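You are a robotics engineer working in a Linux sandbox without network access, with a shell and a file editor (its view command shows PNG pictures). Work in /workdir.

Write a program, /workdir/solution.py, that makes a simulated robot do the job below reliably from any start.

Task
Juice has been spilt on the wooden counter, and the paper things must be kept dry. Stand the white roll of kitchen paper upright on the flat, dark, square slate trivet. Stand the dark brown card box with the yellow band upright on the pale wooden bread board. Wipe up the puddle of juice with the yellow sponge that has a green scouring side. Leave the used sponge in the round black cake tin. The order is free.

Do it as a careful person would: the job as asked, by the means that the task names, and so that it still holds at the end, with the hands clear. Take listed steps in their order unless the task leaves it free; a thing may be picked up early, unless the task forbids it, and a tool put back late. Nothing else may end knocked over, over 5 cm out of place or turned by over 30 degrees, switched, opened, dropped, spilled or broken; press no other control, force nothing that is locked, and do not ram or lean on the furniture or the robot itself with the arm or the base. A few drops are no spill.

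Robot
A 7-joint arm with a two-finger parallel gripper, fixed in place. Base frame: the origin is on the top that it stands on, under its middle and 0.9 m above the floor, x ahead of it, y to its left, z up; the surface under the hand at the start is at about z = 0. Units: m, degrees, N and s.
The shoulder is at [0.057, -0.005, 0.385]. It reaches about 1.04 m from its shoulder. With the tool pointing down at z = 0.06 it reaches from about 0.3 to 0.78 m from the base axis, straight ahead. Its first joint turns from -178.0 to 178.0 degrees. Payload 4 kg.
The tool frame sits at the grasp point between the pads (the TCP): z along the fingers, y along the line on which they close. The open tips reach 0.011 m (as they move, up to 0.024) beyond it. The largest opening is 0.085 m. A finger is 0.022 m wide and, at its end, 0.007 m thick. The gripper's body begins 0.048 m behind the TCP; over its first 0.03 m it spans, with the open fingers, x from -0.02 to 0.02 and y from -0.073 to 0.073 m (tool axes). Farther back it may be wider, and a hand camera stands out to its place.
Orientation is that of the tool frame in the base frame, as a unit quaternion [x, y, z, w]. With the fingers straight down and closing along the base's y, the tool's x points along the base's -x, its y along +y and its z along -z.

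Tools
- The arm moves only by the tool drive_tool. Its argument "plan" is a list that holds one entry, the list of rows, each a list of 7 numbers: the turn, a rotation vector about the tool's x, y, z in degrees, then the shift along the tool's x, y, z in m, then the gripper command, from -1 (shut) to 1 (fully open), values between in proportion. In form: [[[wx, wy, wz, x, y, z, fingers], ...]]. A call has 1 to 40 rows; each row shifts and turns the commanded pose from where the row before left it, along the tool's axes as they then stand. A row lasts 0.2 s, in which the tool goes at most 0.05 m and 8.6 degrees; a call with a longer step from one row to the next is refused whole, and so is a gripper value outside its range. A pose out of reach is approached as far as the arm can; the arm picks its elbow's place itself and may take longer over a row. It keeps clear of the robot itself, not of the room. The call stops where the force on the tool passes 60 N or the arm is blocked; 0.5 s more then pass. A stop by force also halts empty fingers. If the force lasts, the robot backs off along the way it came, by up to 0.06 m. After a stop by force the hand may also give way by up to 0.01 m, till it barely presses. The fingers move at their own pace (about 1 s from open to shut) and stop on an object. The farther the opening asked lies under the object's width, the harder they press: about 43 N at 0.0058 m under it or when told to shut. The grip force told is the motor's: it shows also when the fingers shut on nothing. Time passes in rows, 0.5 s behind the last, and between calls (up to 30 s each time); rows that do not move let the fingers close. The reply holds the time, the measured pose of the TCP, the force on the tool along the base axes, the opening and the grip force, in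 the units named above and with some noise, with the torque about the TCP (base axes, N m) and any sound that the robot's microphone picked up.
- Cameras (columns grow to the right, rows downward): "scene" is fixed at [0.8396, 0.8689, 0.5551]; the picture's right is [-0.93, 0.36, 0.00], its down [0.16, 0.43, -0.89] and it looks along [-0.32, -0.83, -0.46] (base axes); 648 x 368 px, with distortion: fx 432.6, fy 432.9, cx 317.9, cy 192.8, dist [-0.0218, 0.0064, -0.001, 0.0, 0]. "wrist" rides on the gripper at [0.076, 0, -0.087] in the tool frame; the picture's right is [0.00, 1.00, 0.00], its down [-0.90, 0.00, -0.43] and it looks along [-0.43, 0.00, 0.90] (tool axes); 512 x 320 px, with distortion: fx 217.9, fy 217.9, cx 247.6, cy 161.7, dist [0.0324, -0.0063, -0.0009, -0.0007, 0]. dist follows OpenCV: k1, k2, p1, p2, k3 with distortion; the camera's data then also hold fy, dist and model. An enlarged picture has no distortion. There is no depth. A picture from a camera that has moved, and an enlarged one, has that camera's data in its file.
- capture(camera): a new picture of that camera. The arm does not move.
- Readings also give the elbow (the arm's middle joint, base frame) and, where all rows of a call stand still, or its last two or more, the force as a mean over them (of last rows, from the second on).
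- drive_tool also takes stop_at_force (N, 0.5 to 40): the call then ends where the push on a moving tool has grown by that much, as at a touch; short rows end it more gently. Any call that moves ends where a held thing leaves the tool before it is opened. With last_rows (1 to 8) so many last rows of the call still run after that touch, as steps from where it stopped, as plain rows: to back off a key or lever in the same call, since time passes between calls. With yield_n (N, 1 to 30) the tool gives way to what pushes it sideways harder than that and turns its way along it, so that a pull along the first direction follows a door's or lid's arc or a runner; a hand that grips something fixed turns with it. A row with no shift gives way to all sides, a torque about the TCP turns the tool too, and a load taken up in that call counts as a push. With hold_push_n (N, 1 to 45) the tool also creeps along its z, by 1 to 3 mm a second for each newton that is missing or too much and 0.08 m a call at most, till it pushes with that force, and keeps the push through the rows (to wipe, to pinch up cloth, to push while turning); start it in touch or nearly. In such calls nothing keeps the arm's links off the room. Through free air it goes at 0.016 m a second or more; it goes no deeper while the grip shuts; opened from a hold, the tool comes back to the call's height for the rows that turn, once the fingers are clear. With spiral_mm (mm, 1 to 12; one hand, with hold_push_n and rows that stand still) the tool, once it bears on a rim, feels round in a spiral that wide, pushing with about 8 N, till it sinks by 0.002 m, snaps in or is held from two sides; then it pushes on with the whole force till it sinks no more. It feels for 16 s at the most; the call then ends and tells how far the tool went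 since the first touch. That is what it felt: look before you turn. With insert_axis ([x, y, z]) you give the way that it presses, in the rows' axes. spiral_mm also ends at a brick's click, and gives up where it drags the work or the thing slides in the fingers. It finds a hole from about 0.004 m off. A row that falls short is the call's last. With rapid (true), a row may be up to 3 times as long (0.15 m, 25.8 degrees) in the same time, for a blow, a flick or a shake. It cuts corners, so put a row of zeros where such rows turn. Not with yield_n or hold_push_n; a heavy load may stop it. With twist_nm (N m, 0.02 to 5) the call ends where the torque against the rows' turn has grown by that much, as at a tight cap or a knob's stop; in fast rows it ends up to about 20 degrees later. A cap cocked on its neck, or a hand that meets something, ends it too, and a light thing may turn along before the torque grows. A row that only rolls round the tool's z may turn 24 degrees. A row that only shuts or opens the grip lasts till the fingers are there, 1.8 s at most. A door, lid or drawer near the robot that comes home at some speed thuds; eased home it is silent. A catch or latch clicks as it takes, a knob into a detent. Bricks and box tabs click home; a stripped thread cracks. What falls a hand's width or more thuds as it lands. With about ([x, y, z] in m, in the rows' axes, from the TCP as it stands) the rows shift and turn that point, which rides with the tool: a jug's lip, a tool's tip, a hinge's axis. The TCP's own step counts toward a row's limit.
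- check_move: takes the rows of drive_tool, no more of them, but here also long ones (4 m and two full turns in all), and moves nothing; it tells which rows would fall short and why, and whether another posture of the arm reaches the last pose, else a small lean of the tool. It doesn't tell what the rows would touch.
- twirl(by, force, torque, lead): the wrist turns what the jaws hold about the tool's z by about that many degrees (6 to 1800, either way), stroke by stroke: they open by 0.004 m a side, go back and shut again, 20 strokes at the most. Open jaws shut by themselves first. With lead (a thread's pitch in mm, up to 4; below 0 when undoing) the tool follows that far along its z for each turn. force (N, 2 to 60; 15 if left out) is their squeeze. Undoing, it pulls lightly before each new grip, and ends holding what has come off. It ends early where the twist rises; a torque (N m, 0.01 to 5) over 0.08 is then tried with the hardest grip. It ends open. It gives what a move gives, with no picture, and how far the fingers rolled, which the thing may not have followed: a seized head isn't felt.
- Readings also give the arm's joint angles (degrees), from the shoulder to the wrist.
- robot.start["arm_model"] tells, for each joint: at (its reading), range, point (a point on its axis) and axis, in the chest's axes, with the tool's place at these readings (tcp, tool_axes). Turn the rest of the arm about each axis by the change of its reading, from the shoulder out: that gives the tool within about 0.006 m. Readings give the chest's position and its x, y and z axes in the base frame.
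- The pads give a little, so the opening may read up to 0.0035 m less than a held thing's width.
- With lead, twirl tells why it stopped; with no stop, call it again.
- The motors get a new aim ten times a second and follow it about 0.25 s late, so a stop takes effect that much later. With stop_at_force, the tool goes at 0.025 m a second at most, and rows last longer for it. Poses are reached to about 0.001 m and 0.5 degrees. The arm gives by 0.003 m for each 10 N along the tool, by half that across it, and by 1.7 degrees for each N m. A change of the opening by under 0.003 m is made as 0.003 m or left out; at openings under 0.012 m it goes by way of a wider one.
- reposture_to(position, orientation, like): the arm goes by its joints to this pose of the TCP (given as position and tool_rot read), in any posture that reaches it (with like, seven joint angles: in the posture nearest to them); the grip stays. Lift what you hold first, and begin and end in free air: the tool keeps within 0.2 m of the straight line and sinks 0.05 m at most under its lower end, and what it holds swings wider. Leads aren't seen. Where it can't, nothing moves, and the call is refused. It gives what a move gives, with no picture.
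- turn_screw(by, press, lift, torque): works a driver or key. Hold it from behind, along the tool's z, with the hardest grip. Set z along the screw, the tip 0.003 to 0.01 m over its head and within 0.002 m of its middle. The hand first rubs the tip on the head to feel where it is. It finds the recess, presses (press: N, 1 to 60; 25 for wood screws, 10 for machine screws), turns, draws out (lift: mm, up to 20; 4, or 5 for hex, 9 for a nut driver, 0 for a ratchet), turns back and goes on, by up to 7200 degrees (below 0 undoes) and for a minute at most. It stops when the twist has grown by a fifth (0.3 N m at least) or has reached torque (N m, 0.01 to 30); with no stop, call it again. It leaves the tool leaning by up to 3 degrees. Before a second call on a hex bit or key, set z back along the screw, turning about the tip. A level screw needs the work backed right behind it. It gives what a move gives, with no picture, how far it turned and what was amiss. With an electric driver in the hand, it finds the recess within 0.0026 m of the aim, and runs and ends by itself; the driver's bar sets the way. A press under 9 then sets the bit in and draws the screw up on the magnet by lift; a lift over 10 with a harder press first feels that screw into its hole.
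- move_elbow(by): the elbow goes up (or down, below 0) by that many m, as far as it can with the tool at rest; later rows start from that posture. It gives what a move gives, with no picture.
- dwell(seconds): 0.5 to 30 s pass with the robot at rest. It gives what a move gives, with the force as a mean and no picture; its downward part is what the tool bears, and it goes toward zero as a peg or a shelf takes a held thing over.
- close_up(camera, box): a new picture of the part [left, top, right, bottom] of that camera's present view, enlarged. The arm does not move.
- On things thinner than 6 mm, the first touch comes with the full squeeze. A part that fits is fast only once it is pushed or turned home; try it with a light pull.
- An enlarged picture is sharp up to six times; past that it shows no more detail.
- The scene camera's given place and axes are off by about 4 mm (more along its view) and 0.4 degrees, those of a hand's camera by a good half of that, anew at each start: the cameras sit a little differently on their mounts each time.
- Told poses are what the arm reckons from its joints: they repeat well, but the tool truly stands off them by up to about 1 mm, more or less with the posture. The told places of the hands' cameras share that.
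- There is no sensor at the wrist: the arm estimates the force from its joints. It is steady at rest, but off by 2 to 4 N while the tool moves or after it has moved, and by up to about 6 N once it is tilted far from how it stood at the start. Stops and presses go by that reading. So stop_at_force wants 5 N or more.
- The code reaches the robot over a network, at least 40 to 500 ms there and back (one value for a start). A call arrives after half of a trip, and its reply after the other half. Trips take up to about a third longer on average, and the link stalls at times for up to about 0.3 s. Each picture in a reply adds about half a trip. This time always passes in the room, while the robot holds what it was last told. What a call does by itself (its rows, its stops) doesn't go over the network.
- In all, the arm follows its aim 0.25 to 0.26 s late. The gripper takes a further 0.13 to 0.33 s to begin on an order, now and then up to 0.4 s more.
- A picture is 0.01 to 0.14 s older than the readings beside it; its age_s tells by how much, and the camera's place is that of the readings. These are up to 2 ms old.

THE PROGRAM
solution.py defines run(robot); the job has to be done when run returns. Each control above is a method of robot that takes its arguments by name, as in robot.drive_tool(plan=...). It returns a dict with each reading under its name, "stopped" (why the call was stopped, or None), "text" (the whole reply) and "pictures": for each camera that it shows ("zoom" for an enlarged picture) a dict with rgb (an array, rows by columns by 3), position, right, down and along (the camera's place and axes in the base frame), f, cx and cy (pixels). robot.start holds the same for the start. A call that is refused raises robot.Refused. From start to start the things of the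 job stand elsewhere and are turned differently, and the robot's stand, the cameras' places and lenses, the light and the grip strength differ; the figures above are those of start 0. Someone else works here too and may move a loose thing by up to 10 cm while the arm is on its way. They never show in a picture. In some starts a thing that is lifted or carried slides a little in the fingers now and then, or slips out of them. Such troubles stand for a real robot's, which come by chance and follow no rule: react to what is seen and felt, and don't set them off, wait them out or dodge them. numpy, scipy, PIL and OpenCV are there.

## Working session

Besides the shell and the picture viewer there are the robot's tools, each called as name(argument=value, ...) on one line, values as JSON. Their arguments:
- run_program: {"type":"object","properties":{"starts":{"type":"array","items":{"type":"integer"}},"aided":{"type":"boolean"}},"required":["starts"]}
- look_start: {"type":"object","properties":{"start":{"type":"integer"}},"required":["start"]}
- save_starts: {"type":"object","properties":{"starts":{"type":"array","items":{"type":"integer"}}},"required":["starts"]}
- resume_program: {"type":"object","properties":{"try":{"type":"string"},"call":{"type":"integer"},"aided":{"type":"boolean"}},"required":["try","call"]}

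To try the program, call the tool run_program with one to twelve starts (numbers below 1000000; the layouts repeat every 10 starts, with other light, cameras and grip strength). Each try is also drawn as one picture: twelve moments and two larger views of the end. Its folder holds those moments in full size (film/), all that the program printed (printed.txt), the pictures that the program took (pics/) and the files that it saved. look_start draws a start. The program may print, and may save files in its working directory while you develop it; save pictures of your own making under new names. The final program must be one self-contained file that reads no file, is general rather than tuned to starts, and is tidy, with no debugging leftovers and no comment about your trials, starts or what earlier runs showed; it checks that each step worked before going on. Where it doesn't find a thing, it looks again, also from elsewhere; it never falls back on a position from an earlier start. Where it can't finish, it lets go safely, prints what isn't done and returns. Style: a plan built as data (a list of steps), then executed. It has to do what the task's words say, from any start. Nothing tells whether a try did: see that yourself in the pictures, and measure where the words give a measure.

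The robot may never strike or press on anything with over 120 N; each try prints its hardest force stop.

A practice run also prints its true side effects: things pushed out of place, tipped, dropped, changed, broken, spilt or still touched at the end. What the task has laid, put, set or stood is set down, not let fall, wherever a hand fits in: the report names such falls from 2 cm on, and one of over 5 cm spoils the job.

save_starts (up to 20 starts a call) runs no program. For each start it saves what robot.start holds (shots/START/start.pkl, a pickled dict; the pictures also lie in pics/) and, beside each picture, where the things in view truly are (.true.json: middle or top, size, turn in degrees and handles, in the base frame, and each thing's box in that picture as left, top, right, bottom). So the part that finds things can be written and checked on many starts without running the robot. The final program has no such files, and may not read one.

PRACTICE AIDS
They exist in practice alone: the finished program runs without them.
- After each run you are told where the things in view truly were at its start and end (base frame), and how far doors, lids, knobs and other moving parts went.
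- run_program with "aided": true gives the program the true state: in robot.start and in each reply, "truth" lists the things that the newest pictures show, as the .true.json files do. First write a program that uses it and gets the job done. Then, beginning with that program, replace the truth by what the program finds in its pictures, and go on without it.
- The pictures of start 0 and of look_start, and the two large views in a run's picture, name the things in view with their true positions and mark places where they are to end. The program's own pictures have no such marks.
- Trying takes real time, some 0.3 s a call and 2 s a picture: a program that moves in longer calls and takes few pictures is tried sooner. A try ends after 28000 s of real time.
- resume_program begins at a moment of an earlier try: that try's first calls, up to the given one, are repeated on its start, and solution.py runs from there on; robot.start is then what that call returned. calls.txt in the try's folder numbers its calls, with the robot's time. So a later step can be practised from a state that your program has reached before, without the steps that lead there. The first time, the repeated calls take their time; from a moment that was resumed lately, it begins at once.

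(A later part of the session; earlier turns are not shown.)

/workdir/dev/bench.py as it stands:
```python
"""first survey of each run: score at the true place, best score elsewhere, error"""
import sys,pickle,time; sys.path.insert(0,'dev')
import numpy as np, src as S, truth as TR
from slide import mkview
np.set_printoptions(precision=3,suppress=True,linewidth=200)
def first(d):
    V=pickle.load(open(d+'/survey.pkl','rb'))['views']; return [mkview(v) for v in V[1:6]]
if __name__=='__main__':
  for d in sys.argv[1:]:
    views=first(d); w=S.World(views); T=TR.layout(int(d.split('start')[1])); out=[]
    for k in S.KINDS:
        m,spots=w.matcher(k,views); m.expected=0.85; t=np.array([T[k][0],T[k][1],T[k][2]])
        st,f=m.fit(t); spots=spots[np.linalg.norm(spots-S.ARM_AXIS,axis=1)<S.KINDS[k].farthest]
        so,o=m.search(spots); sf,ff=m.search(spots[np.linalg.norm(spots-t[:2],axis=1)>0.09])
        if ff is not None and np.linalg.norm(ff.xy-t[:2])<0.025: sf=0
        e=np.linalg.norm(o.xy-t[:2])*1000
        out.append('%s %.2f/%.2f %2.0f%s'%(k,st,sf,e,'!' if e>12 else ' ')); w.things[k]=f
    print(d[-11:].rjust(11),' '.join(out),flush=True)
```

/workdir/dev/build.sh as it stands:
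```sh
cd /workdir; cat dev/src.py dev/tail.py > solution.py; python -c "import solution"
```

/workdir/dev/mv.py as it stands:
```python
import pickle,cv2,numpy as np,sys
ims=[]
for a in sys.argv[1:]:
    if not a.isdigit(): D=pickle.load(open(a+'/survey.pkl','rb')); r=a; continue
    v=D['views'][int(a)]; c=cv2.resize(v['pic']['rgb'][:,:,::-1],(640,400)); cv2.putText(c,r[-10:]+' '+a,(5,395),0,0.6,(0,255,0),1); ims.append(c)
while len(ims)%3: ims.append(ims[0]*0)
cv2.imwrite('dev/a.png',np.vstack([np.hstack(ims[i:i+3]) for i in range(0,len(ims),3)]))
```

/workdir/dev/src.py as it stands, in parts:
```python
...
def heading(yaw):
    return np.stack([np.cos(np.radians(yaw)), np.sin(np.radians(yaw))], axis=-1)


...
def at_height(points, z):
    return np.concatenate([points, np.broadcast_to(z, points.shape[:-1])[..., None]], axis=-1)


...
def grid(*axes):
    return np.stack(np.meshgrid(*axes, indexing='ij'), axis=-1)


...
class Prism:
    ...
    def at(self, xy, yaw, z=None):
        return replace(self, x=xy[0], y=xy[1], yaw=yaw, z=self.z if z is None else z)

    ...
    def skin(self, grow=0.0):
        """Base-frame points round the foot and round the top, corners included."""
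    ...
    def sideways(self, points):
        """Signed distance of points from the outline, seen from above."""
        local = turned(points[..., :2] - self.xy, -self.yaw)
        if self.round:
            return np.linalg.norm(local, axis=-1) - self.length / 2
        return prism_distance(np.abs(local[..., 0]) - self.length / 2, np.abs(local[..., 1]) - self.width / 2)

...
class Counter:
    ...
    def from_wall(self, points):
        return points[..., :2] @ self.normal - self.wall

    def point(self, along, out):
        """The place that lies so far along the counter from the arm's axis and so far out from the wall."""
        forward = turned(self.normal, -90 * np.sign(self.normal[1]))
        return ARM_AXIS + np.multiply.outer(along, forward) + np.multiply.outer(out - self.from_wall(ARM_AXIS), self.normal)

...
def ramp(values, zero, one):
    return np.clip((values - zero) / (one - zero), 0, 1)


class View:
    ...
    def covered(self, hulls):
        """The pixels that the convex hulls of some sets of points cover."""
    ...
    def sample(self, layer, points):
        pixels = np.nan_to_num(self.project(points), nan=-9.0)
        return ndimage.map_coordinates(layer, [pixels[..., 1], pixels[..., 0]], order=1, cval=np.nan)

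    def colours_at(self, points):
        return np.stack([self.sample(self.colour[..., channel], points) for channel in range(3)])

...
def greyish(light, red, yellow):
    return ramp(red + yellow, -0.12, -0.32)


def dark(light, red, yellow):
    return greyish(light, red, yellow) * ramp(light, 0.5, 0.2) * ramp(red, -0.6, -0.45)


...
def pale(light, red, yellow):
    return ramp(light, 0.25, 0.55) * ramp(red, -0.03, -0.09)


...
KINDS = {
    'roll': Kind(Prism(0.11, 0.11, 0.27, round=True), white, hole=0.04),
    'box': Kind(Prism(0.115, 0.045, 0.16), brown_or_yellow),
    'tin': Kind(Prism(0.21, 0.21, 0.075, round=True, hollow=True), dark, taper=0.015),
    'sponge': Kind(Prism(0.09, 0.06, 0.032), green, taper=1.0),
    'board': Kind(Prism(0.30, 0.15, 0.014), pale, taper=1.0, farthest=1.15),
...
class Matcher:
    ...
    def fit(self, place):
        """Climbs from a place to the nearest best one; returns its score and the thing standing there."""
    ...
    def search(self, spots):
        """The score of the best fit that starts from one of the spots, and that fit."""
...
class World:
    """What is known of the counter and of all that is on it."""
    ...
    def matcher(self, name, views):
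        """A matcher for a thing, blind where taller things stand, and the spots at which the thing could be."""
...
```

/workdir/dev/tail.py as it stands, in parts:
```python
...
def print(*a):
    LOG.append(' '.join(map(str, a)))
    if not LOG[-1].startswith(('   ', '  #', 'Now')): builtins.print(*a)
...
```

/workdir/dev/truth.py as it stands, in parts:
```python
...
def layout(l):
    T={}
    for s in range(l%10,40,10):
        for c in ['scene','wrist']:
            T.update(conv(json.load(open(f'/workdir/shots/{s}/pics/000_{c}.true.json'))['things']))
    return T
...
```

```bash
cd /workdir; python - <<'E'
import sys; sys.path.insert(0,'dev')
import numpy as np, src as S, truth as TR
for l in range(10):
    T=TR.layout(l); a,d=TR.WALL[l]; n=S.heading(a+90.); f=S.heading(a*1.)
    print(l,a,d,' '.join('%s(%.2f,%.2f,%4.0f)r%.2f'%(k[:3],np.dot(T[k][:2],f),np.dot(T[k][:2],n)+d,(T[k][2]-a+90)%180-90,np.linalg.norm(np.array(T[k][:2])-S.ARM_AXIS)) for k in S.KINDS))
E
```

```text
0 0 0.279 rol(0.50,0.28,   0)r0.44 box(0.25,0.43,  89)r0.25 tin(0.30,0.11,   0)r0.29 spo(0.34,0.41, -70)r0.31 boa(0.78,0.44, -11)r0.73 tri(0.52,0.11,   0)r0.49
1 0 0.379 rol(0.57,0.29,  20)r0.52 box(0.46,0.25, -88)r0.42 tin(0.28,0.24,   2)r0.26 spo(0.43,0.46,   4)r0.38 boa(0.95,0.45,   1)r0.89 tri(0.62,0.11,   0)r0.62
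2 45 0.379 rol(0.70,0.28,   0)r0.66 box(0.37,0.33,  78)r0.33 tin(0.27,0.11,   7)r0.32 spo(0.54,0.32,  71)r0.50 boa(0.96,0.38,  -3)r0.91 tri(0.72,0.11,   0)r0.71
3 0 0.379 rol(0.60,0.28,   0)r0.55 box(0.45,0.43,  46)r0.39 tin(0.26,0.17, -61)r0.29 spo(0.29,0.44,  86)r0.24 boa(0.92,0.44, -21)r0.86 tri(0.56,0.10,   8)r0.57
4 0 0.279 rol(0.54,0.27,  11)r0.48 box(0.34,0.30, -38)r0.29 tin(0.35,0.11,   0)r0.34 spo(0.41,0.44,  39)r0.39 boa(0.86,0.41, -27)r0.81 tri(0.57,0.11,   0)r0.54
5 45 0.379 rol(0.73,0.27,  88)r0.69 box(0.51,0.09, -58)r0.53 tin(0.32,0.13,  81)r0.35 spo(0.29,0.43, -60)r0.26 boa(0.94,0.46,  -7)r0.91 tri(0.73,0.10, -81)r0.73
6 0 0.329 rol(0.60,0.28,   0)r0.55 box(0.30,0.31,  86)r0.24 tin(0.40,0.11,   0)r0.40 spo(0.41,0.34,  53)r0.35 boa(0.85,0.42, -23)r0.79 tri(0.64,0.11, -87)r0.62
7 0 0.379 rol(0.70,0.28,   0)r0.65 box(0.32,0.31, -63)r0.27 tin(0.50,0.11,   0)r0.52 spo(0.45,0.31,  70)r0.40 boa(1.04,0.44, -12)r0.98 tri(0.72,0.11,   0)r0.71
8 45 0.279 rol(0.60,0.30, -88)r0.56 box(0.45,0.38,  79)r0.43 tin(0.40,0.11,   0)r0.38 spo(0.24,0.41,  21)r0.26 boa(0.94,0.47,  -4)r0.92 tri(0.62,0.11,   0)r0.59
9 0 0.329 rol(0.63,0.29,   6)r0.57 box(0.52,0.08, -59)r0.52 tin(0.33,0.20,   2)r0.30 spo(0.40,0.49, -32)r0.38 boa(0.97,0.43,   0)r0.92 tri(0.67,0.11,   0)r0.65
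```

```bash
cd /workdir; grep -n -A14 "picture 7 " runs/015_start49/log.txt | cut -c1-200; python dev/mv.py runs/015_start49 6 7 8; grep -n -B8 -A6 "Trouble" runs/015_start45/log.txt | cut -c1-330
```

```text
36:  #22 picture 7 []
37-    locate box? 0.48 (0.34) [  0.517  -0.249   0.    122.989]
38-    locate box?? 0.70 (0.34) [ 0.435 -0.282  0.    46.776]
39-    locate tin? 0.90 (0.69) [ 0.344 -0.125  0.     0.   ]
40-    choose 189 0.05755113055257609 [ 0.634 -0.215  0.315 85.397  0.   ] Grip(along=0, across=0.037, up=0.262, tilt=0.0, cost=np.float64(0.05755113055257609)) [[ 0.614 -0.125  0.294 87.731  0.079] [
41-  #23 drive t=55 [0.6333, -0.2149, 0.2943] [-16.3, 46.7, 10.3, 56.3, -7.7, 77.7, 110.4] F [-0.9, 0.7, -0.9] op 0.0308 27.6  
42-  #24 picture 8 []
43-    locate box? 0.12 (1.00) [ 0.461 -0.302  0.    27.345]
44-    locate box?? 0.77 (1.00) [  0.522  -0.245   0.    121.495]
45-    locate tin? 0.98 (0.50) [ 0.344 -0.126  0.     0.   ]
46-    locate trivet? 1.00 (0.47) [ 0.671 -0.219  0.     0.   ]
47-    choose 189 0.05755113055257609 [ 0.634 -0.215  0.315 85.397  0.   ] Grip(along=0, across=0.037, up=0.262, tilt=0.0, cost=np.float64(0.05755113055257609)) [[ 0.633 -0.215  0.294 85.38  -0.007] [
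48-  #25 drive t=57 [0.6341, -0.215, 0.2935] [-16.2, 46.9, 10.3, 56.0, -7.6, 77.8, 110.4] F [-0.9, 1.1, -0.4] op 0.0308 27.8  
49-  #26 picture 9 []
50-    locate box? 0.84 (0.94) [  0.522  -0.244   0.    122.192]
253-    choose 197 0.1263277313933941 [ 0.396  0.051  0.144  8.672 12.   ] Grip(along=0, across=0, up=0.029, tilt=12, cost=np.float64(0.3256270246861428)) None
254-    choose 197 0.1368277313933941 [ 0.396  0.051  0.144 23.672 12.   ] Grip(along=0, across=0, up=0.029, tilt=12, cost=np.float64(0.3256270246861428)) None
255-    choose 197 0.1473277313933941 [ 0.396  0.051  0.144 38.672 12.   ] Grip(along=0, across=0, up=0.029, tilt=12, cost=np.float64(0.3256270246861428)) None
256-    choose 197 0.1578277313933941 [ 0.396  0.051  0.144 53.672 12.   ] Grip(along=0, across=0, up=0.029, tilt=12, cost=np.float64(0.3256270246861428)) None
257-    choose 197 0.16682773139339407 [ 0.396  0.051  0.144 -6.328 12.   ] Grip(along=0, across=0, up=0.029, tilt=12, cost=np.float64(0.3256270246861428)) None
258-    choose 197 0.16832773139339413 [ 0.396  0.051  0.144 68.672 12.   ] Grip(along=0, across=0, up=0.029, tilt=12, cost=np.float64(0.3256270246861428)) None
259-    choose 197 0.20732773139339414 [  0.396   0.051   0.144 -21.328  12.   ] Grip(along=0, across=0, up=0.029, tilt=12, cost=np.float64(0.3256270246861428)) None
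260-    choose 197 0.22674790439580533 [ 0.406  0.051  0.144  8.672 12.   ] Grip(along=0, across=0, up=0.029, tilt=12, cost=np.float64(0.3256270246861428)) None
261:  Trouble: there is no clear way within reach
262-  #130 drive t=288 [0.3793, 0.4112, 0.1078] [69.0, 47.1, 26.1, 105.8, -49.3, 25.5, 44.3] F [0.0, 0.7, 2.2] op 0.0465 6.3  
263-  #131 drive t=293 [0.3805, 0.413, 0.0311] [61.2, 55.4, 14.0, 104.7, -54.9, 13.9, 51.1] F [-1.4, -1.2, 4.0] op 0.0469 6.6 stopped in row 22: the force on the tool changed by as much as was ask 
264-    touch [ 0.381  0.413  0.031 52.493 12.368]
265-  #132 drive t=295 [0.3794, 0.4121, 0.0304] [61.0, 55.4, 13.6, 104.9, -55.1, 13.4, 51.3] F [-0.6, -0.3, 0.9] op 0.0818 0.1  
266-  #133 drive t=297 [0.3804, 0.413, 0.0708] [65.7, 51.0, 20.7, 105.1, -50.8, 20.3, 45.9] F [-0.7, -0.2, 0.6] op 0.0818 0.1  
267-  #134 drive t=299 [0.3808, 0.413, 0.1211] [69.7, 45.7, 27.0, 105.0, -45.6, 27.0, 40.1] F [-0.6, -0.9, 0.5] op 0.0818 0.0  
```

View /workdir/dev/a.png

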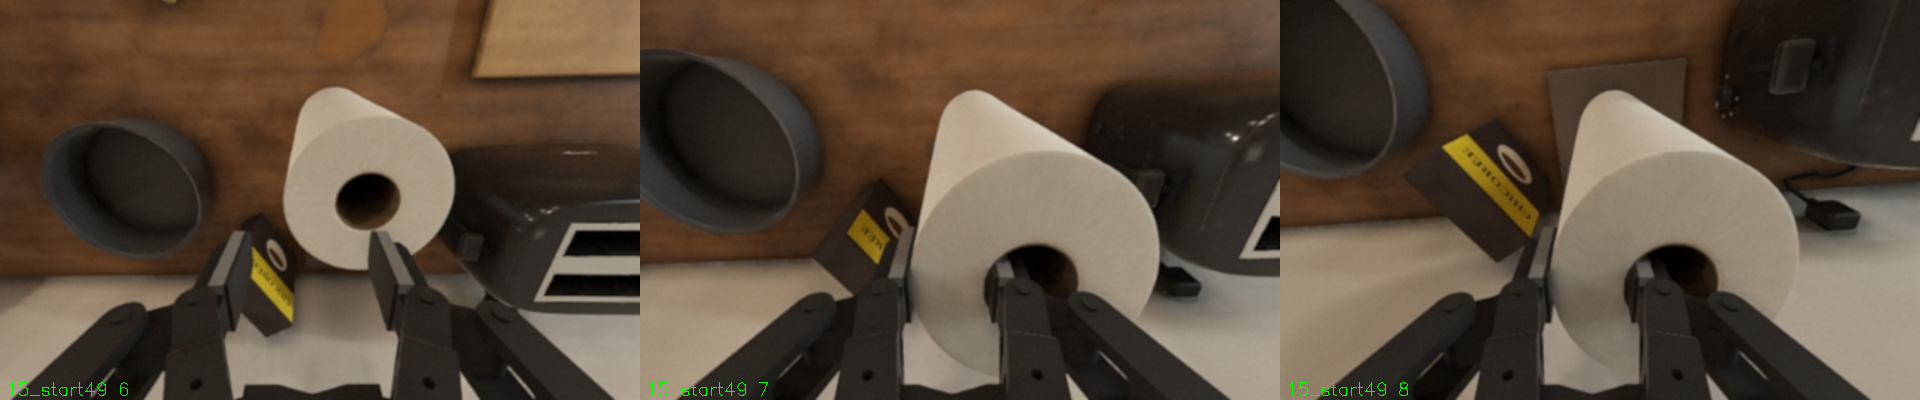

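```bash
cd /workdir; cat dev/lay.py; grep -n "locate board" runs/015_start45/log.txt | cut -c1-120; python dev/lay.py board runs/015_start45 runs/015_start42 runs/015_start48
```

```text
"""tint layers of the first survey with the true outline: lay.py name run [run...]"""
import sys,pickle; sys.path.insert(0,'dev')
import numpy as np, cv2, src as S, truth as TR
from bench import first
name=sys.argv[1]; rows=[]
for d in sys.argv[2:]:
    views=first(d); w=S.World(views); T=TR.layout(int(d.split('start')[1]))
    w.things={k:S.KINDS[k].shape.at(T[k][:2],T[k][2]) for k in S.KINDS}
    m,_=w.matcher(name,views); a=[];b=[]
    for v,l in m.layers:
        im=np.dstack([np.nan_to_num(l,nan=0)*255]*3).astype(np.uint8); im[np.isnan(l)]=(90,0,0)
        c=cv2.findContours(v.covered([w.things[name].skin()]).astype(np.uint8),0,1)[0]; cv2.drawContours(im,c,-1,(0,0,255),1)
        b.append(cv2.resize(im,(384,240))); a.append(cv2.resize(v.camera['rgb'][:,:,::-1],(384,240)))
    rows+=[np.hstack(a),np.hstack(b)]
cv2.imwrite('dev/a.png',np.vstack(rows))
18:    locate board 0.50 (0.85) [ 0.602  0.721  0.    38.281]
31:    locate board? 0.91 (0.44) [ 0.6    0.719  0.    37.976]
79:    locate board 0.52 (1.00) [ 0.602  0.721  0.    37.708]
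154:    locate board 0.50 (1.00) [ 0.602  0.721  0.    37.976]
162:    locate board? 0.88 (0.28) [ 0.604  0.728  0.    36.791]
177:    locate board? 1.00 (0.28) [ 0.604  0.728  0.    37.403]
181:    locate board? 0.60 (0.72) [ 0.602  0.728  0.    37.403]
182:    locate board?? 0.60 (0.72) [ 0.602  0.728  0.    37.441]
187:    locate board? 0.10 (0.38) [ 0.599  0.733  0.    36.524]
188:    locate board?? 0.33 (0.38) [  0.577   0.83    0.    135.913]
217:    locate board 0.52 (0.75) [ 0.6    0.723  0.    38.281]
290:    locate board 0.41 (0.78) [ 0.6    0.721  0.    38.014]
291:    locate board 0.38 (0.85) [ 0.6    0.721  0.    38.014]
311:    locate board 0.43 (0.85) [ 0.6    0.72   0.    37.708]
360:    locate board 0.48 (0.85) [ 0.6    0.723  0.    37.976]
```

View /workdir/dev/a.png

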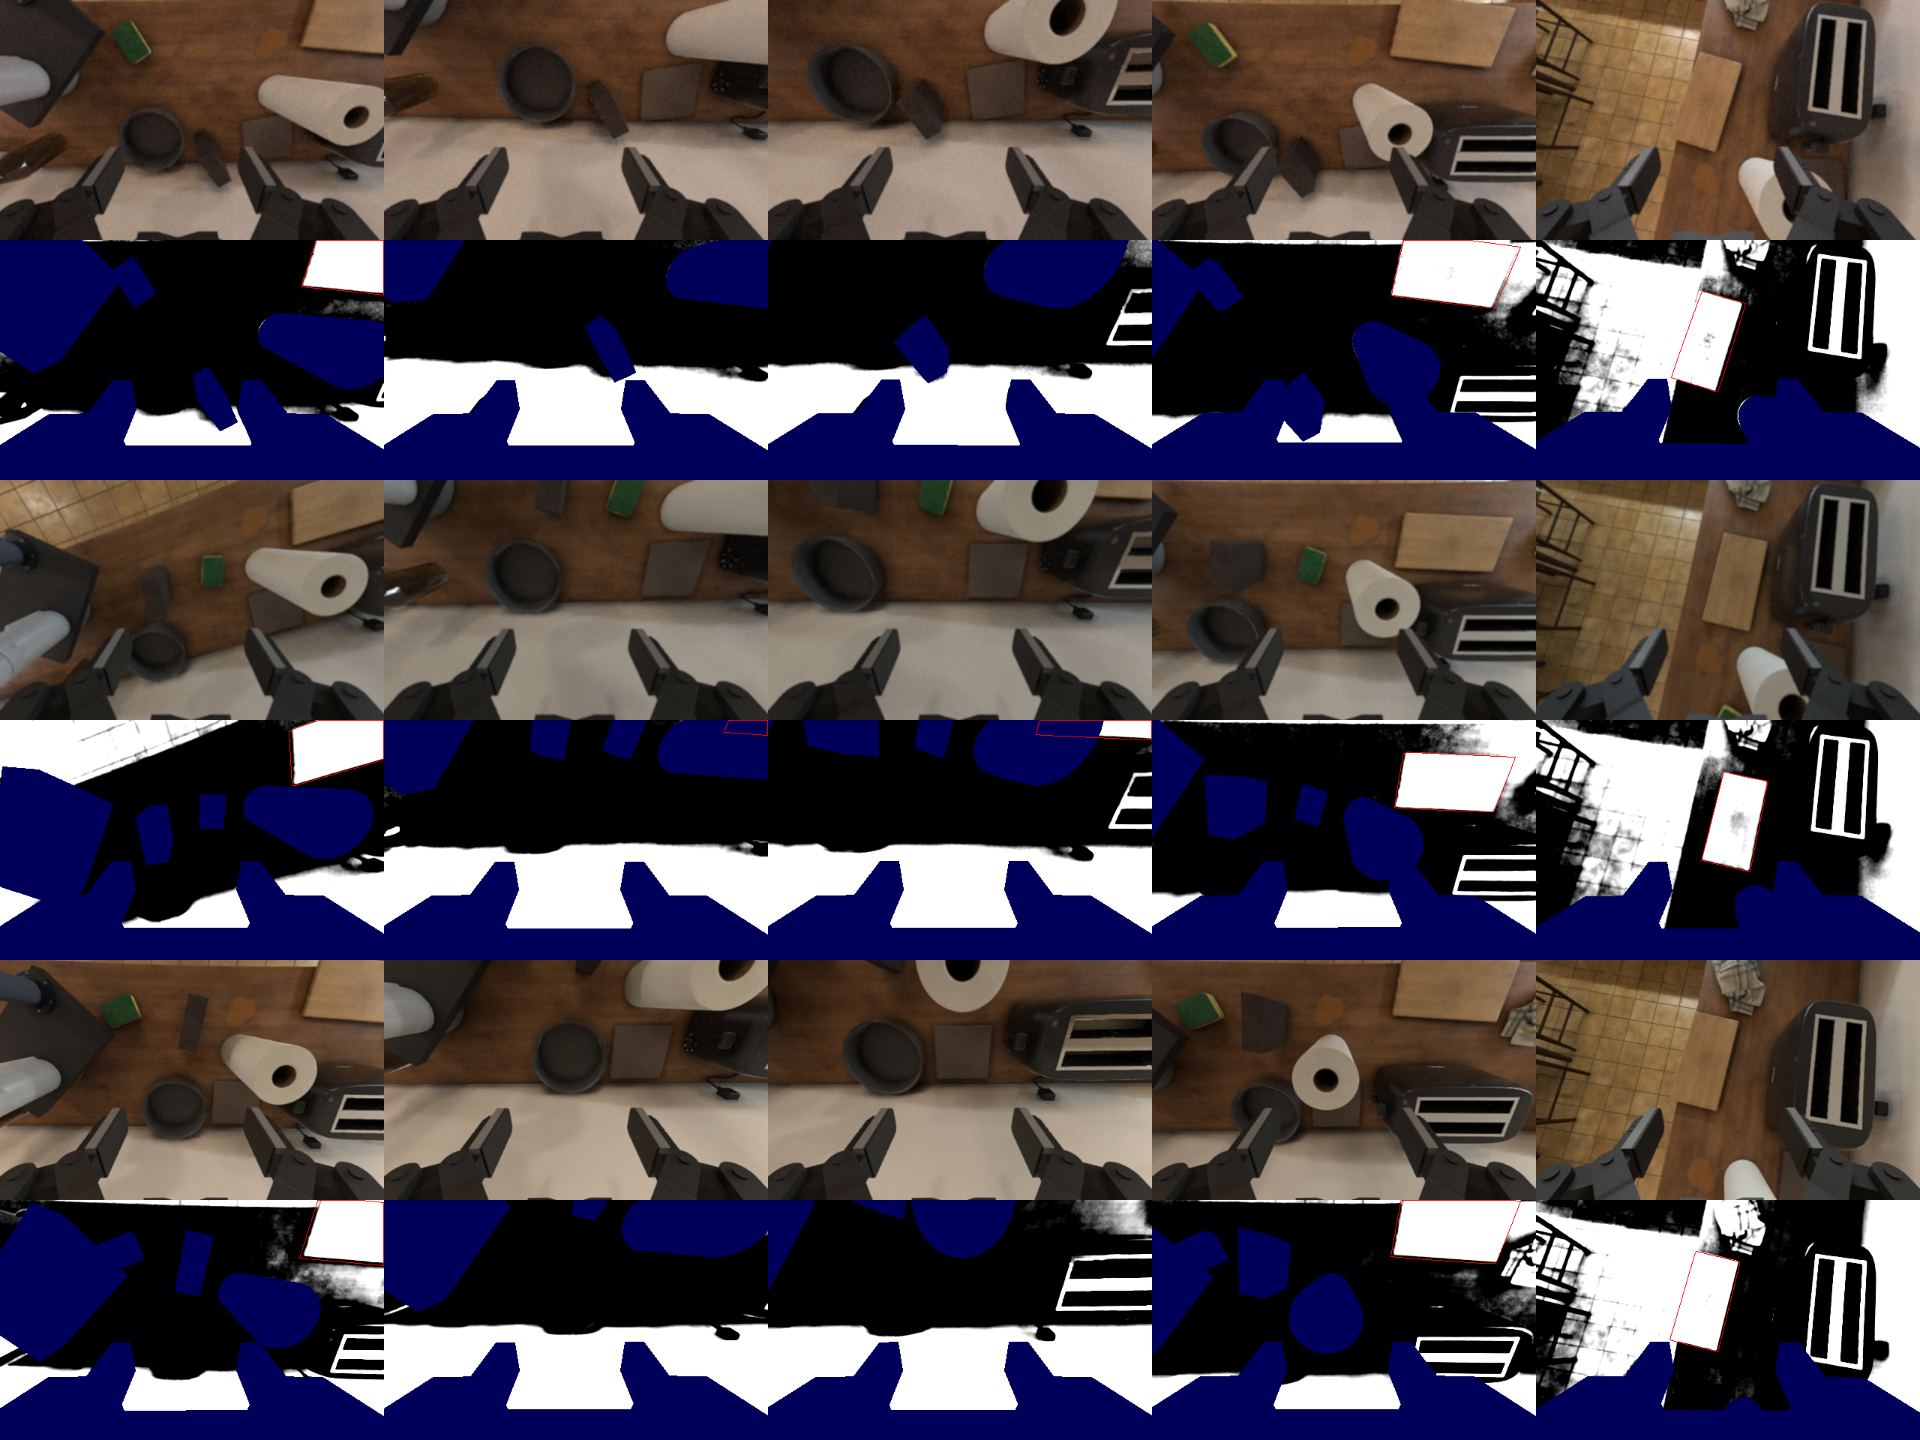

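```bash
cd /workdir; cat > /tmp/st.py <<'E'
import sys,glob,pickle; sys.path.insert(0,'dev')
import numpy as np, src as S, truth as TR, cv2
from bench import first
np.set_printoptions(precision=2,suppress=True,linewidth=200)
canv=np.zeros((2*400,5*380,3),np.uint8); canv2=canv.copy()
for i,d in enumerate(sorted(glob.glob('runs/015_*'))):
    views=first(d); w=S.World(views); T=TR.layout(int(d.split('start')[1]))
    w.things={k:S.KINDS[k].shape.at(T[k][:2],T[k][2]) for k in S.KINDS}; b=w.things['board']
    P=b.xy+S.grid(np.arange(-.25,.25,.005),np.arange(-.25,.25,.005)).reshape(-1,2); sd=b.sideways(P); fw=w.counter.from_wall(P); E=w.counter.edge-w.counter.wall
    sets={'board':P[sd<-.006],'wood':P[(sd>.008)&(sd<.03)&(fw<E-.015)],'floor':P[(sd>.008)&(sd<.05)&(fw>E+.015)]}
    out=d[-7:]
    for (k,p),col in zip(sets.items(),((0,255,255),(0,0,255),(255,128,0))):
        C=[]
        for v in views:
            c=v.colours_at(S.at_height(p,0.014))-w.wood[:,None]; h=v.covered([w.things[n].skin(.01) for n in('roll','box')]).astype(np.float32); c=c[:,v.sample(h,S.at_height(p,0.014))==0]
            C.append(c[:,np.isfinite(c).all(0)])
        C=np.hstack(C)
        if k=='wood': C=C[:,C[0]>0.25]
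        if C.shape[1]>5: out+=' %s '%k+' '.join('%5.2f..%5.2f'%tuple(x) for x in np.percentile(C,[5,95],axis=1).T)
        for l,r,y in C.T[::3]:
            cv2.circle(canv,(int(i%5*380+300+r*700),int(i//5*400+200-y*400)),1,col,-1)
    print(out)
cv2.imwrite('dev/a.png',canv)
E
python /tmp/st.py
```

```text
start40 board  0.62.. 0.81 -0.15..-0.09 -0.11.. 0.02 wood  0.26.. 0.71 -0.19..-0.01 -0.31..-0.00 floor  0.66.. 0.80 -0.17..-0.13 -0.02.. 0.05
start41 board  0.58.. 0.88 -0.18..-0.10 -0.17..-0.00 wood  0.26.. 0.75 -0.30..-0.02 -0.29..-0.03 floor  0.59.. 1.13 -0.29..-0.13 -0.27.. 0.04
start42 board  0.55.. 0.78 -0.16..-0.11 -0.13..-0.01 wood  0.27.. 0.71 -0.20..-0.03 -0.31..-0.06
start43 board  0.59.. 0.90 -0.19..-0.09 -0.15.. 0.01 wood  0.27.. 0.74 -0.15..-0.01 -0.25.. 0.02 floor  0.59.. 0.82 -0.17..-0.14 -0.02.. 0.05
start44 board  0.60.. 0.87 -0.17..-0.10 -0.17.. 0.00 wood  0.26.. 0.70 -0.19..-0.01 -0.30..-0.00 floor  0.64.. 0.78 -0.16..-0.14 -0.03.. 0.01
start45 board  0.56.. 0.75 -0.18..-0.10 -0.16.. 0.01 wood  0.26.. 0.64 -0.19..-0.04 -0.29..-0.02 floor  0.58.. 0.93 -0.22..-0.14 -0.12.. 0.03
start46 board  0.56.. 0.74 -0.16..-0.10 -0.15.. 0.00 wood  0.26.. 0.61 -0.19..-0.02 -0.30..-0.01 floor  0.63.. 0.81 -0.17..-0.14 -0.03.. 0.00
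start47 board  0.64.. 0.90 -0.21..-0.12 -0.18..-0.01 wood  0.26.. 0.71 -0.20..-0.02 -0.29.. 0.02 floor  0.69.. 1.14 -0.25..-0.16 -0.21.. 0.03
start48 board  0.63.. 0.97 -0.19..-0.11 -0.19..-0.01 wood  0.27.. 0.73 -0.19..-0.02 -0.31.. 0.01 floor  0.63.. 1.14 -0.28..-0.14 -0.26.. 0.03
start49 board  0.65.. 0.83 -0.19..-0.11 -0.16..-0.00 wood  0.25.. 0.75 -0.19..-0.03 -0.30..-0.04 floor  0.69.. 1.21 -0.28..-0.15 -0.27.. 0.03
```

View /workdir/dev/a.png

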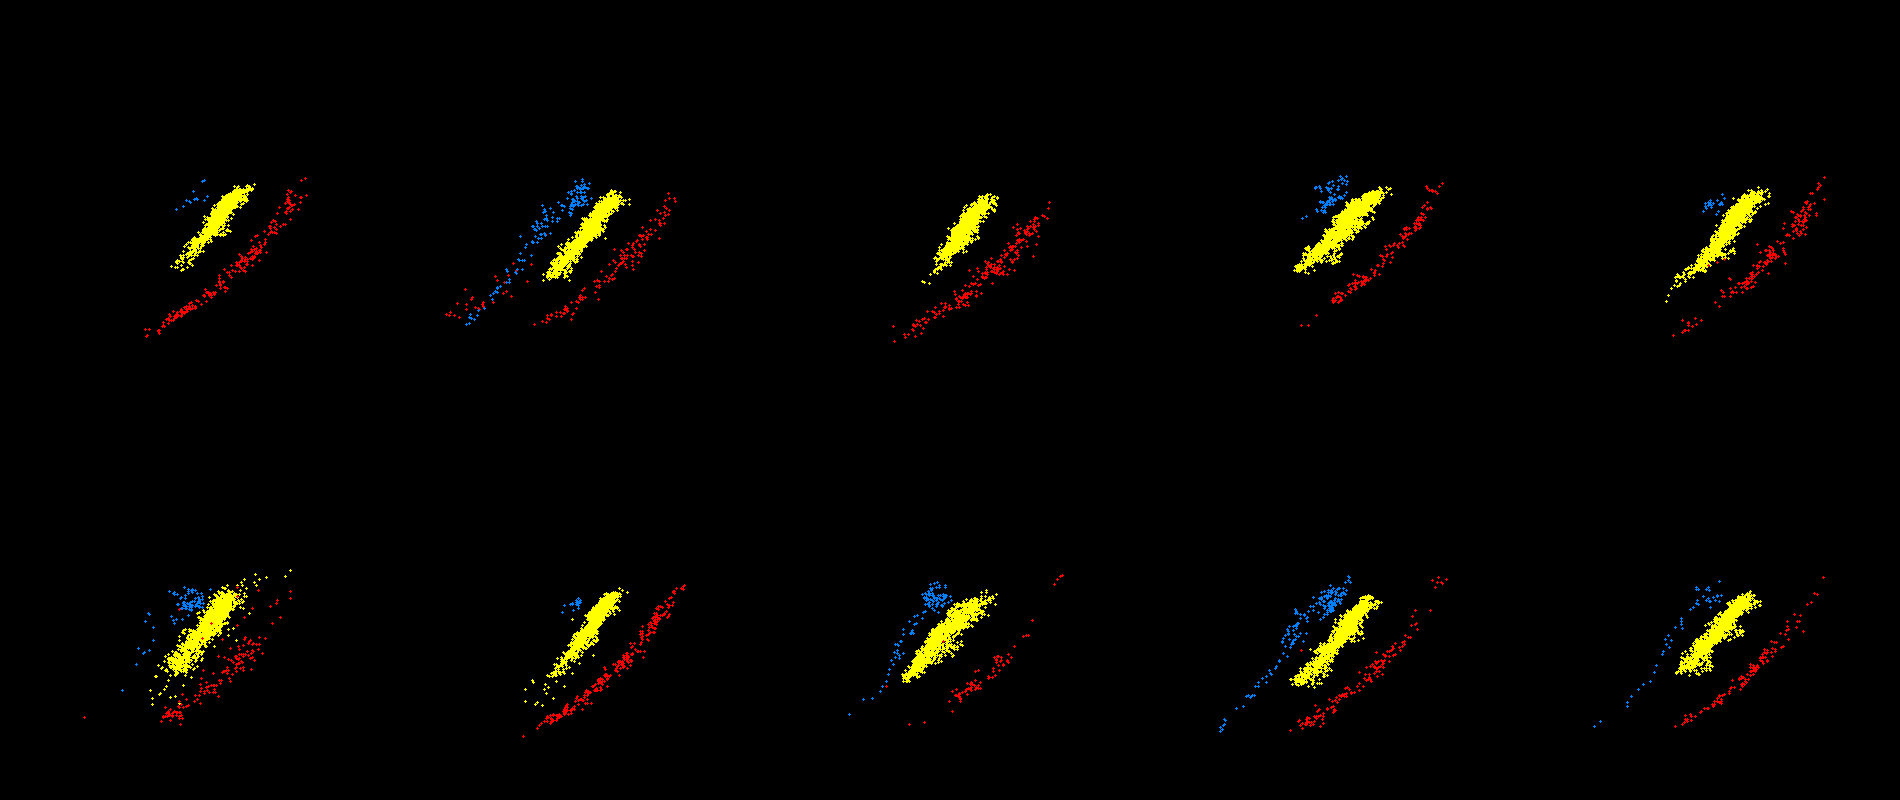

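```bash
cd /workdir; cat > /tmp/bb.py <<'E'
import sys,glob,pickle; sys.path.insert(0,'dev')
import numpy as np, src as S, truth as TR, cv2
from bench import first
from src import ramp
def p1(l,r,y): return ramp(l,.2,.45)*ramp(r-.5*y,-.04,-.08)*ramp(y,-.32,-.22)
def p2(l,r,y): return p1(l,r,y)*ramp(r-.5*y,-.17,-.135)
def p3(l,r,y): return ramp(l,.2,.45)*ramp(abs(r-.5*y+.11),.06,.025)*ramp(y,-.32,-.22)
for d in sorted(glob.glob('runs/015_*'))+sorted(glob.glob('runs/014_*')):
    views=first(d); w=S.World(views); T=TR.layout(int(d.split('start')[1])); out=d[-7:]
    for t in (S.pale,p1,p2,p3):
        S.KINDS['board']=S.KINDS['board']._replace(tint=t)
        w.things={k:S.KINDS[k].shape.at(T[k][:2],T[k][2]) for k in ('roll','box','tin','sponge')}
        m,spots=w.matcher('board',views); m.expected=.85; tt=np.array(T['board'][:3])
        st,f=m.fit(tt); spots=spots[np.linalg.norm(spots-S.ARM_AXIS,axis=1)<1.15][::2]
        sf,ff=m.search(spots[np.linalg.norm(spots-tt[:2],axis=1)>0.12])
        if ff is not None and np.linalg.norm(ff.xy-tt[:2])<0.025: sf=0
        out+='  %.2f/%.2f %2.0fmm %3.1f'%(st,sf,1000*np.linalg.norm(f.xy-tt[:2]),abs(f.yaw-tt[2]))
    print(out,flush=True)
E
python /tmp/bb.py
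```

```text
start40  0.80/0.29  4mm 0.3  0.92/0.41  3mm 0.3  0.93/0.40  3mm 0.3  0.93/0.40  3mm 0.0
start41  0.59/0.36  6mm 1.1  0.65/0.21  5mm 1.1  0.87/0.30  7mm 0.3  0.86/0.35  7mm 0.3
start42  0.84/0.46  1mm 0.3  1.00/0.55  1mm 0.3  1.00/0.55  1mm 0.3  0.99/0.55  1mm 0.3
start43  0.71/0.33  3mm 0.3  0.84/0.42  3mm 0.3  0.93/0.51  2mm 0.3  0.93/0.51  2mm 0.3
start44  0.86/0.38  2mm 0.3  0.96/0.43  2mm 0.3  0.96/0.49  2mm 0.0  0.96/0.48  2mm 0.0
start45  0.50/0.33  3mm 0.3  0.56/0.30  5mm 0.3  0.76/0.35  6mm 0.3  0.77/0.35  5mm 0.0
start46  0.82/0.38  3mm 0.3  0.92/0.41  3mm 0.3  0.94/0.43  3mm 0.3  0.93/0.49  3mm 0.3
start47  0.62/0.30  3mm 0.3  0.84/0.45  2mm 0.0  0.95/0.41  2mm 0.0  0.95/0.45  2mm 0.0
start48  0.56/0.27  5mm 0.0  0.62/0.26  4mm 0.0  0.83/0.40  4mm 0.0  0.83/0.34  4mm 0.0
start49  0.77/0.31  3mm 0.6  1.00/0.50  3mm 0.3  1.00/0.50  3mm 0.3  1.00/0.50  3mm 0.3
start10  0.82/0.28  3mm 0.6  0.91/0.41  2mm 0.6  0.92/0.37  2mm 0.6  0.91/0.36  2mm 0.6
start13  0.69/0.32  1mm 0.3  0.83/0.33  1mm 0.3  0.89/0.41  1mm 0.6  0.88/0.41  1mm 0.6
start14  0.85/0.38  5mm 0.3  0.96/0.44  4mm 0.3  0.96/0.46  4mm 0.3  0.95/0.43  4mm 0.3
start16  0.79/0.30  5mm 0.8  0.93/0.38  5mm 0.6  0.98/0.42  5mm 0.8  0.98/0.42  5mm 0.6
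start17  0.63/0.34  3mm 0.3  0.81/0.44  2mm 0.3  0.88/0.43  2mm 0.3  0.88/0.41  2mm 0.3
start18  0.54/0.30  3mm 0.3  0.62/0.19  3mm 0.0  0.84/0.38  3mm 0.0  0.84/0.44  3mm 0.3
_start2  0.77/0.35  2mm 0.3  1.00/0.45  2mm 0.3  1.00/0.46  2mm 0.3  0.98/0.46  3mm 0.3
_start9  0.80/0.37  5mm 0.6  0.99/0.56  5mm 0.3  0.99/0.56  5mm 0.3  0.99/0.56  5mm 0.3
```

```bash
cd /workdir; python - <<'E'
import re
s=open('dev/src.py').read()
s=s.replace("""    return ramp(light, 0.25, 0.55) * ramp(red, -0.03, -0.09)
""","""    hue = red - 0.5 * yellow
    return ramp(light, 0.2, 0.45) * ramp(yellow, -0.32, -0.22) * ramp(hue, -0.04, -0.08) * ramp(hue, -0.17, -0.135)
""")
open('dev/src.py','w').write(s)
E
cat > /tmp/st2.py <<'E'
import sys,glob,pickle; sys.path.insert(0,'dev')
import numpy as np, src as S, truth as TR, cv2
from bench import first
np.set_printoptions(precision=2,suppress=True,linewidth=200)
canv=np.zeros((4*330,5*380,3),np.uint8)
for i,d in enumerate(sorted(glob.glob('runs/015_*'))):
    views=first(d); w=S.World(views); T=TR.layout(int(d.split('start')[1]))
    th={k:S.KINDS[k].shape.at(T[k][:2],T[k][2]) for k in S.KINDS}
    C={k:[] for k in ('wall','tin','trivet','box')}
    for v in views:
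        M={k:v.covered([t.skin(0.006)]) for k,t in th.items()}; M['stand']=v.covered([p.skin(.03) for p in S.STAND])
        for k in C:
            if k=='wall':
                pts=np.vstack([S.at_height(w.counter.point(np.array([0.15,0.6]),np.array([0,0.])),z) for z in(0.02,0.12)]); m=v.covered([pts])
            else: m=cv2.erode(v.covered([th[k].skin(-0.003)]).astype(np.uint8),np.ones((5,5)))>0
            for o in M:
                if o!=k and not(k=='box' and o in('trivet','board')): m&=~M[o]
            c=(v.colour[m]-w.wood); C[k].append(c[np.isfinite(c).all(1)])
    for (k,c),col in zip(C.items(),((255,255,255),(255,128,0),(0,255,0),(0,0,255))):
        c=np.vstack(c); c=c[np.random.permutation(len(c))[:700]]
        for l,r,y in c:
            cv2.circle(canv,(int(i%5*380+330+r*600),int(i//5*660+20-y*450)),1,col,-1)
            cv2.circle(canv,(int(i%5*380+330+(r+y)*300),int(i//5*660+330+150-l*130)),1,col,-1)
    cv2.line(canv,(i%5*380,i//5*660+480),(i%5*380+340,i//5*660+480),(90,90,90)); cv2.line(canv,(i%5*380+330,i//5*660),(i%5*380+330,i//5*660+640),(90,90,90))
cv2.imwrite('dev/a.png',canv)
E
python /tmp/st2.py
```

```text
(no output)
```

View /workdir/dev/a.png

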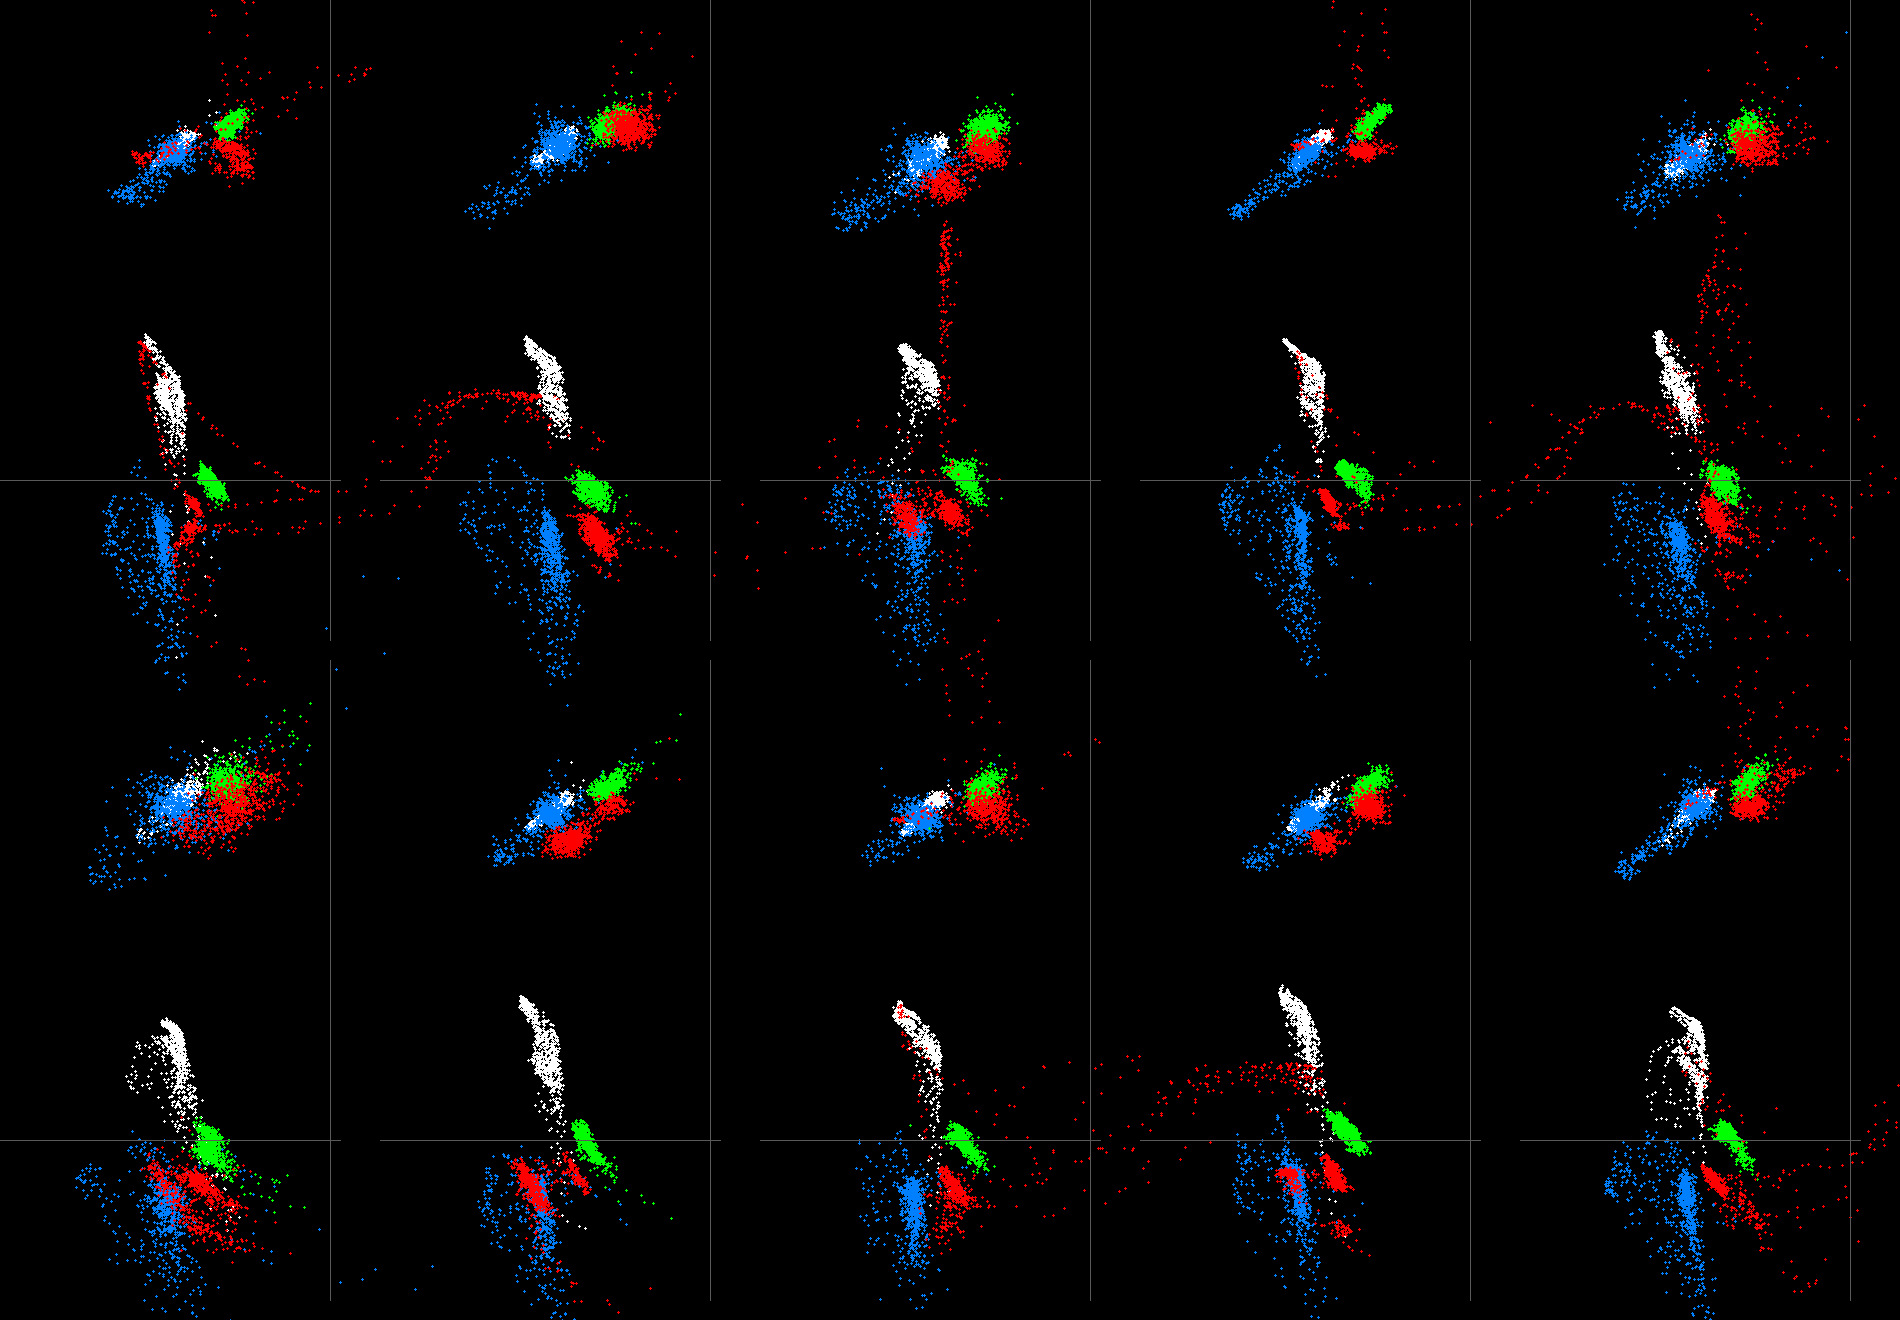

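```bash
cd /workdir; cat > /tmp/bb2.py <<'E'
import sys,glob,pickle; sys.path.insert(0,'dev')
import numpy as np, src as S, truth as TR, cv2
from bench import first
from src import ramp
h=lambda r,y:r-.5*y
V={'box':[S.brown_or_yellow,
  lambda l,r,y: np.maximum(S.greyish(l,r,y)*ramp(l,.3,-.05)*ramp(h(r,y),-.12,-.07),ramp(y,.4,.7)),
  lambda l,r,y: np.maximum(S.greyish(l,r,y)*ramp(l,.15,-.1)*ramp(h(r,y),-.12,-.07),ramp(y,.4,.7))],
 'tin':[S.dark, lambda l,r,y: S.dark(l,r,y)*ramp(h(r,y),-.04,-.09)],
 'trivet':[S.dark, lambda l,r,y: S.dark(l,r,y)*ramp(h(r,y),-.12,-.075)]}
runs=sorted(glob.glob('runs/015_*'))+sorted(glob.glob('runs/014_*'))
for d in runs[int(sys.argv[1])::2]:
    views=first(d); w=S.World(views); T=TR.layout(int(d.split('start')[1])); out=d[-7:]
    for k,ts in V.items():
      out+=' |'+k
      for t in ts:
        S.KINDS[k]=S.KINDS[k]._replace(tint=t); names=list(S.KINDS)
        w.things={n:S.KINDS[n].shape.at(T[n][:2],T[n][2]) for n in names[:names.index(k)]}
        m,spots=w.matcher(k,views); m.expected=.85; tt=np.array(T[k][:3])
        st,f=m.fit(tt); spots=spots[np.linalg.norm(spots-S.ARM_AXIS,axis=1)<.85]
        sf,ff=m.search(spots[np.linalg.norm(spots-tt[:2],axis=1)>0.1])
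        if ff is not None and np.linalg.norm(ff.xy-tt[:2])<0.025: sf=0
        out+='  %.2f/%.2f %2.0f'%(st,sf,1000*np.linalg.norm(f.xy-tt[:2]))
    print(out,flush=True)
E
python /tmp/bb2.py 0 > /tmp/o0 & python /tmp/bb2.py 1 > /tmp/o1; wait; sort /tmp/o0 /tmp/o1
```

```text
_start2 |box  0.98/0.43  5  0.87/0.34  5  0.85/0.35  5 |tin  0.72/0.27  5  0.78/0.15  5 |trivet  1.00/0.35  2  0.98/0.00  2
_start9 |box  0.75/0.42  4  0.77/0.43  5  0.77/0.36  6 |tin  0.86/0.29  3  0.94/0.21  5 |trivet  1.00/0.29  5  1.00/0.51  5
start10 |box  0.63/0.49  2  0.63/0.48  2  0.63/0.41  2 |tin  0.77/0.25  1  0.78/0.22  3 |trivet  0.98/0.32  1  0.98/0.17  1
start13 |box  0.81/0.45  1  0.75/0.29  2  0.73/0.27  2 |tin  0.85/0.26  2  0.88/0.20  3 |trivet  0.82/0.33  3  0.87/0.24  3
start14 |box  0.86/0.47  4  0.84/0.48  4  0.84/0.41  4 |tin  0.75/0.22  6  0.84/0.18  3 |trivet  1.00/0.29  6  1.00/0.37  6
start16 |box  1.00/0.41  3  0.92/0.39  3  0.92/0.33  3 |tin  0.71/0.28  4  0.79/0.19  3 |trivet  1.00/0.27  5  1.00/0.27  5
start17 |box  0.90/0.44  3  0.89/0.44  3  0.89/0.41  3 |tin  0.68/0.24  2  0.79/0.17  1 |trivet  0.96/0.28  2  0.97/0.42  2
start18 |box  1.00/0.41  4  0.99/0.36  4  0.99/0.32  4 |tin  0.69/0.27  3  0.82/0.16  2 |trivet  1.00/0.29  5  1.00/0.43  5
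start40 |box  0.52/0.44  2  0.49/0.48  2  0.49/0.40  2 |tin  0.77/0.29  3  0.85/0.23  1 |trivet  0.99/0.32  2  0.99/0.36  2
start41 |box  0.85/0.46  5  0.95/0.46  5  0.95/0.41  5 |tin  0.86/0.27  5  0.99/0.18  7 |trivet  0.99/0.39  7  0.99/0.43  7
start42 |box  0.96/0.46  2  0.89/0.45  3  0.88/0.45  3 |tin  0.75/0.22  5  0.80/0.11  4 |trivet  1.00/0.35  2  0.99/0.24  2
start43 |box  0.86/0.48  2  0.77/0.33  3  0.76/0.31  3 |tin  0.77/0.27  1  0.97/0.19  4 |trivet  0.83/0.33  3  0.91/0.23  3
start44 |box  0.86/0.41  4  0.84/0.43  4  0.84/0.34  4 |tin  0.79/0.23  3  0.84/0.18  6 |trivet  1.00/0.33  2  1.00/0.28  2
start45 |box  0.87/0.41  7  0.85/0.49  8  0.85/0.45  8 |tin  0.70/0.25  6  0.76/0.16  5 |trivet  0.86/0.29  8  0.92/0.27  8
start46 |box  1.00/0.43  2  0.97/0.37  2  0.97/0.35  2 |tin  0.75/0.28  3  0.84/0.22  3 |trivet  0.99/0.30  5  0.99/0.29  5
start47 |box  0.89/0.47  3  0.86/0.44  3  0.86/0.39  3 |tin  0.69/0.22  2  0.79/0.16  1 |trivet  0.95/0.27  3  0.96/0.43  3
start48 |box  1.00/0.41  3  0.97/0.35  3  0.97/0.32  3 |tin  0.70/0.24  4  0.81/0.18  1 |trivet  1.00/0.28  4  1.00/0.43  4
start49 |box  0.75/0.37  2  0.79/0.39  2  0.79/0.35  2 |tin  0.86/0.36  1  0.96/0.16  2 |trivet  1.00/0.28  3  1.00/0.44  3
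```

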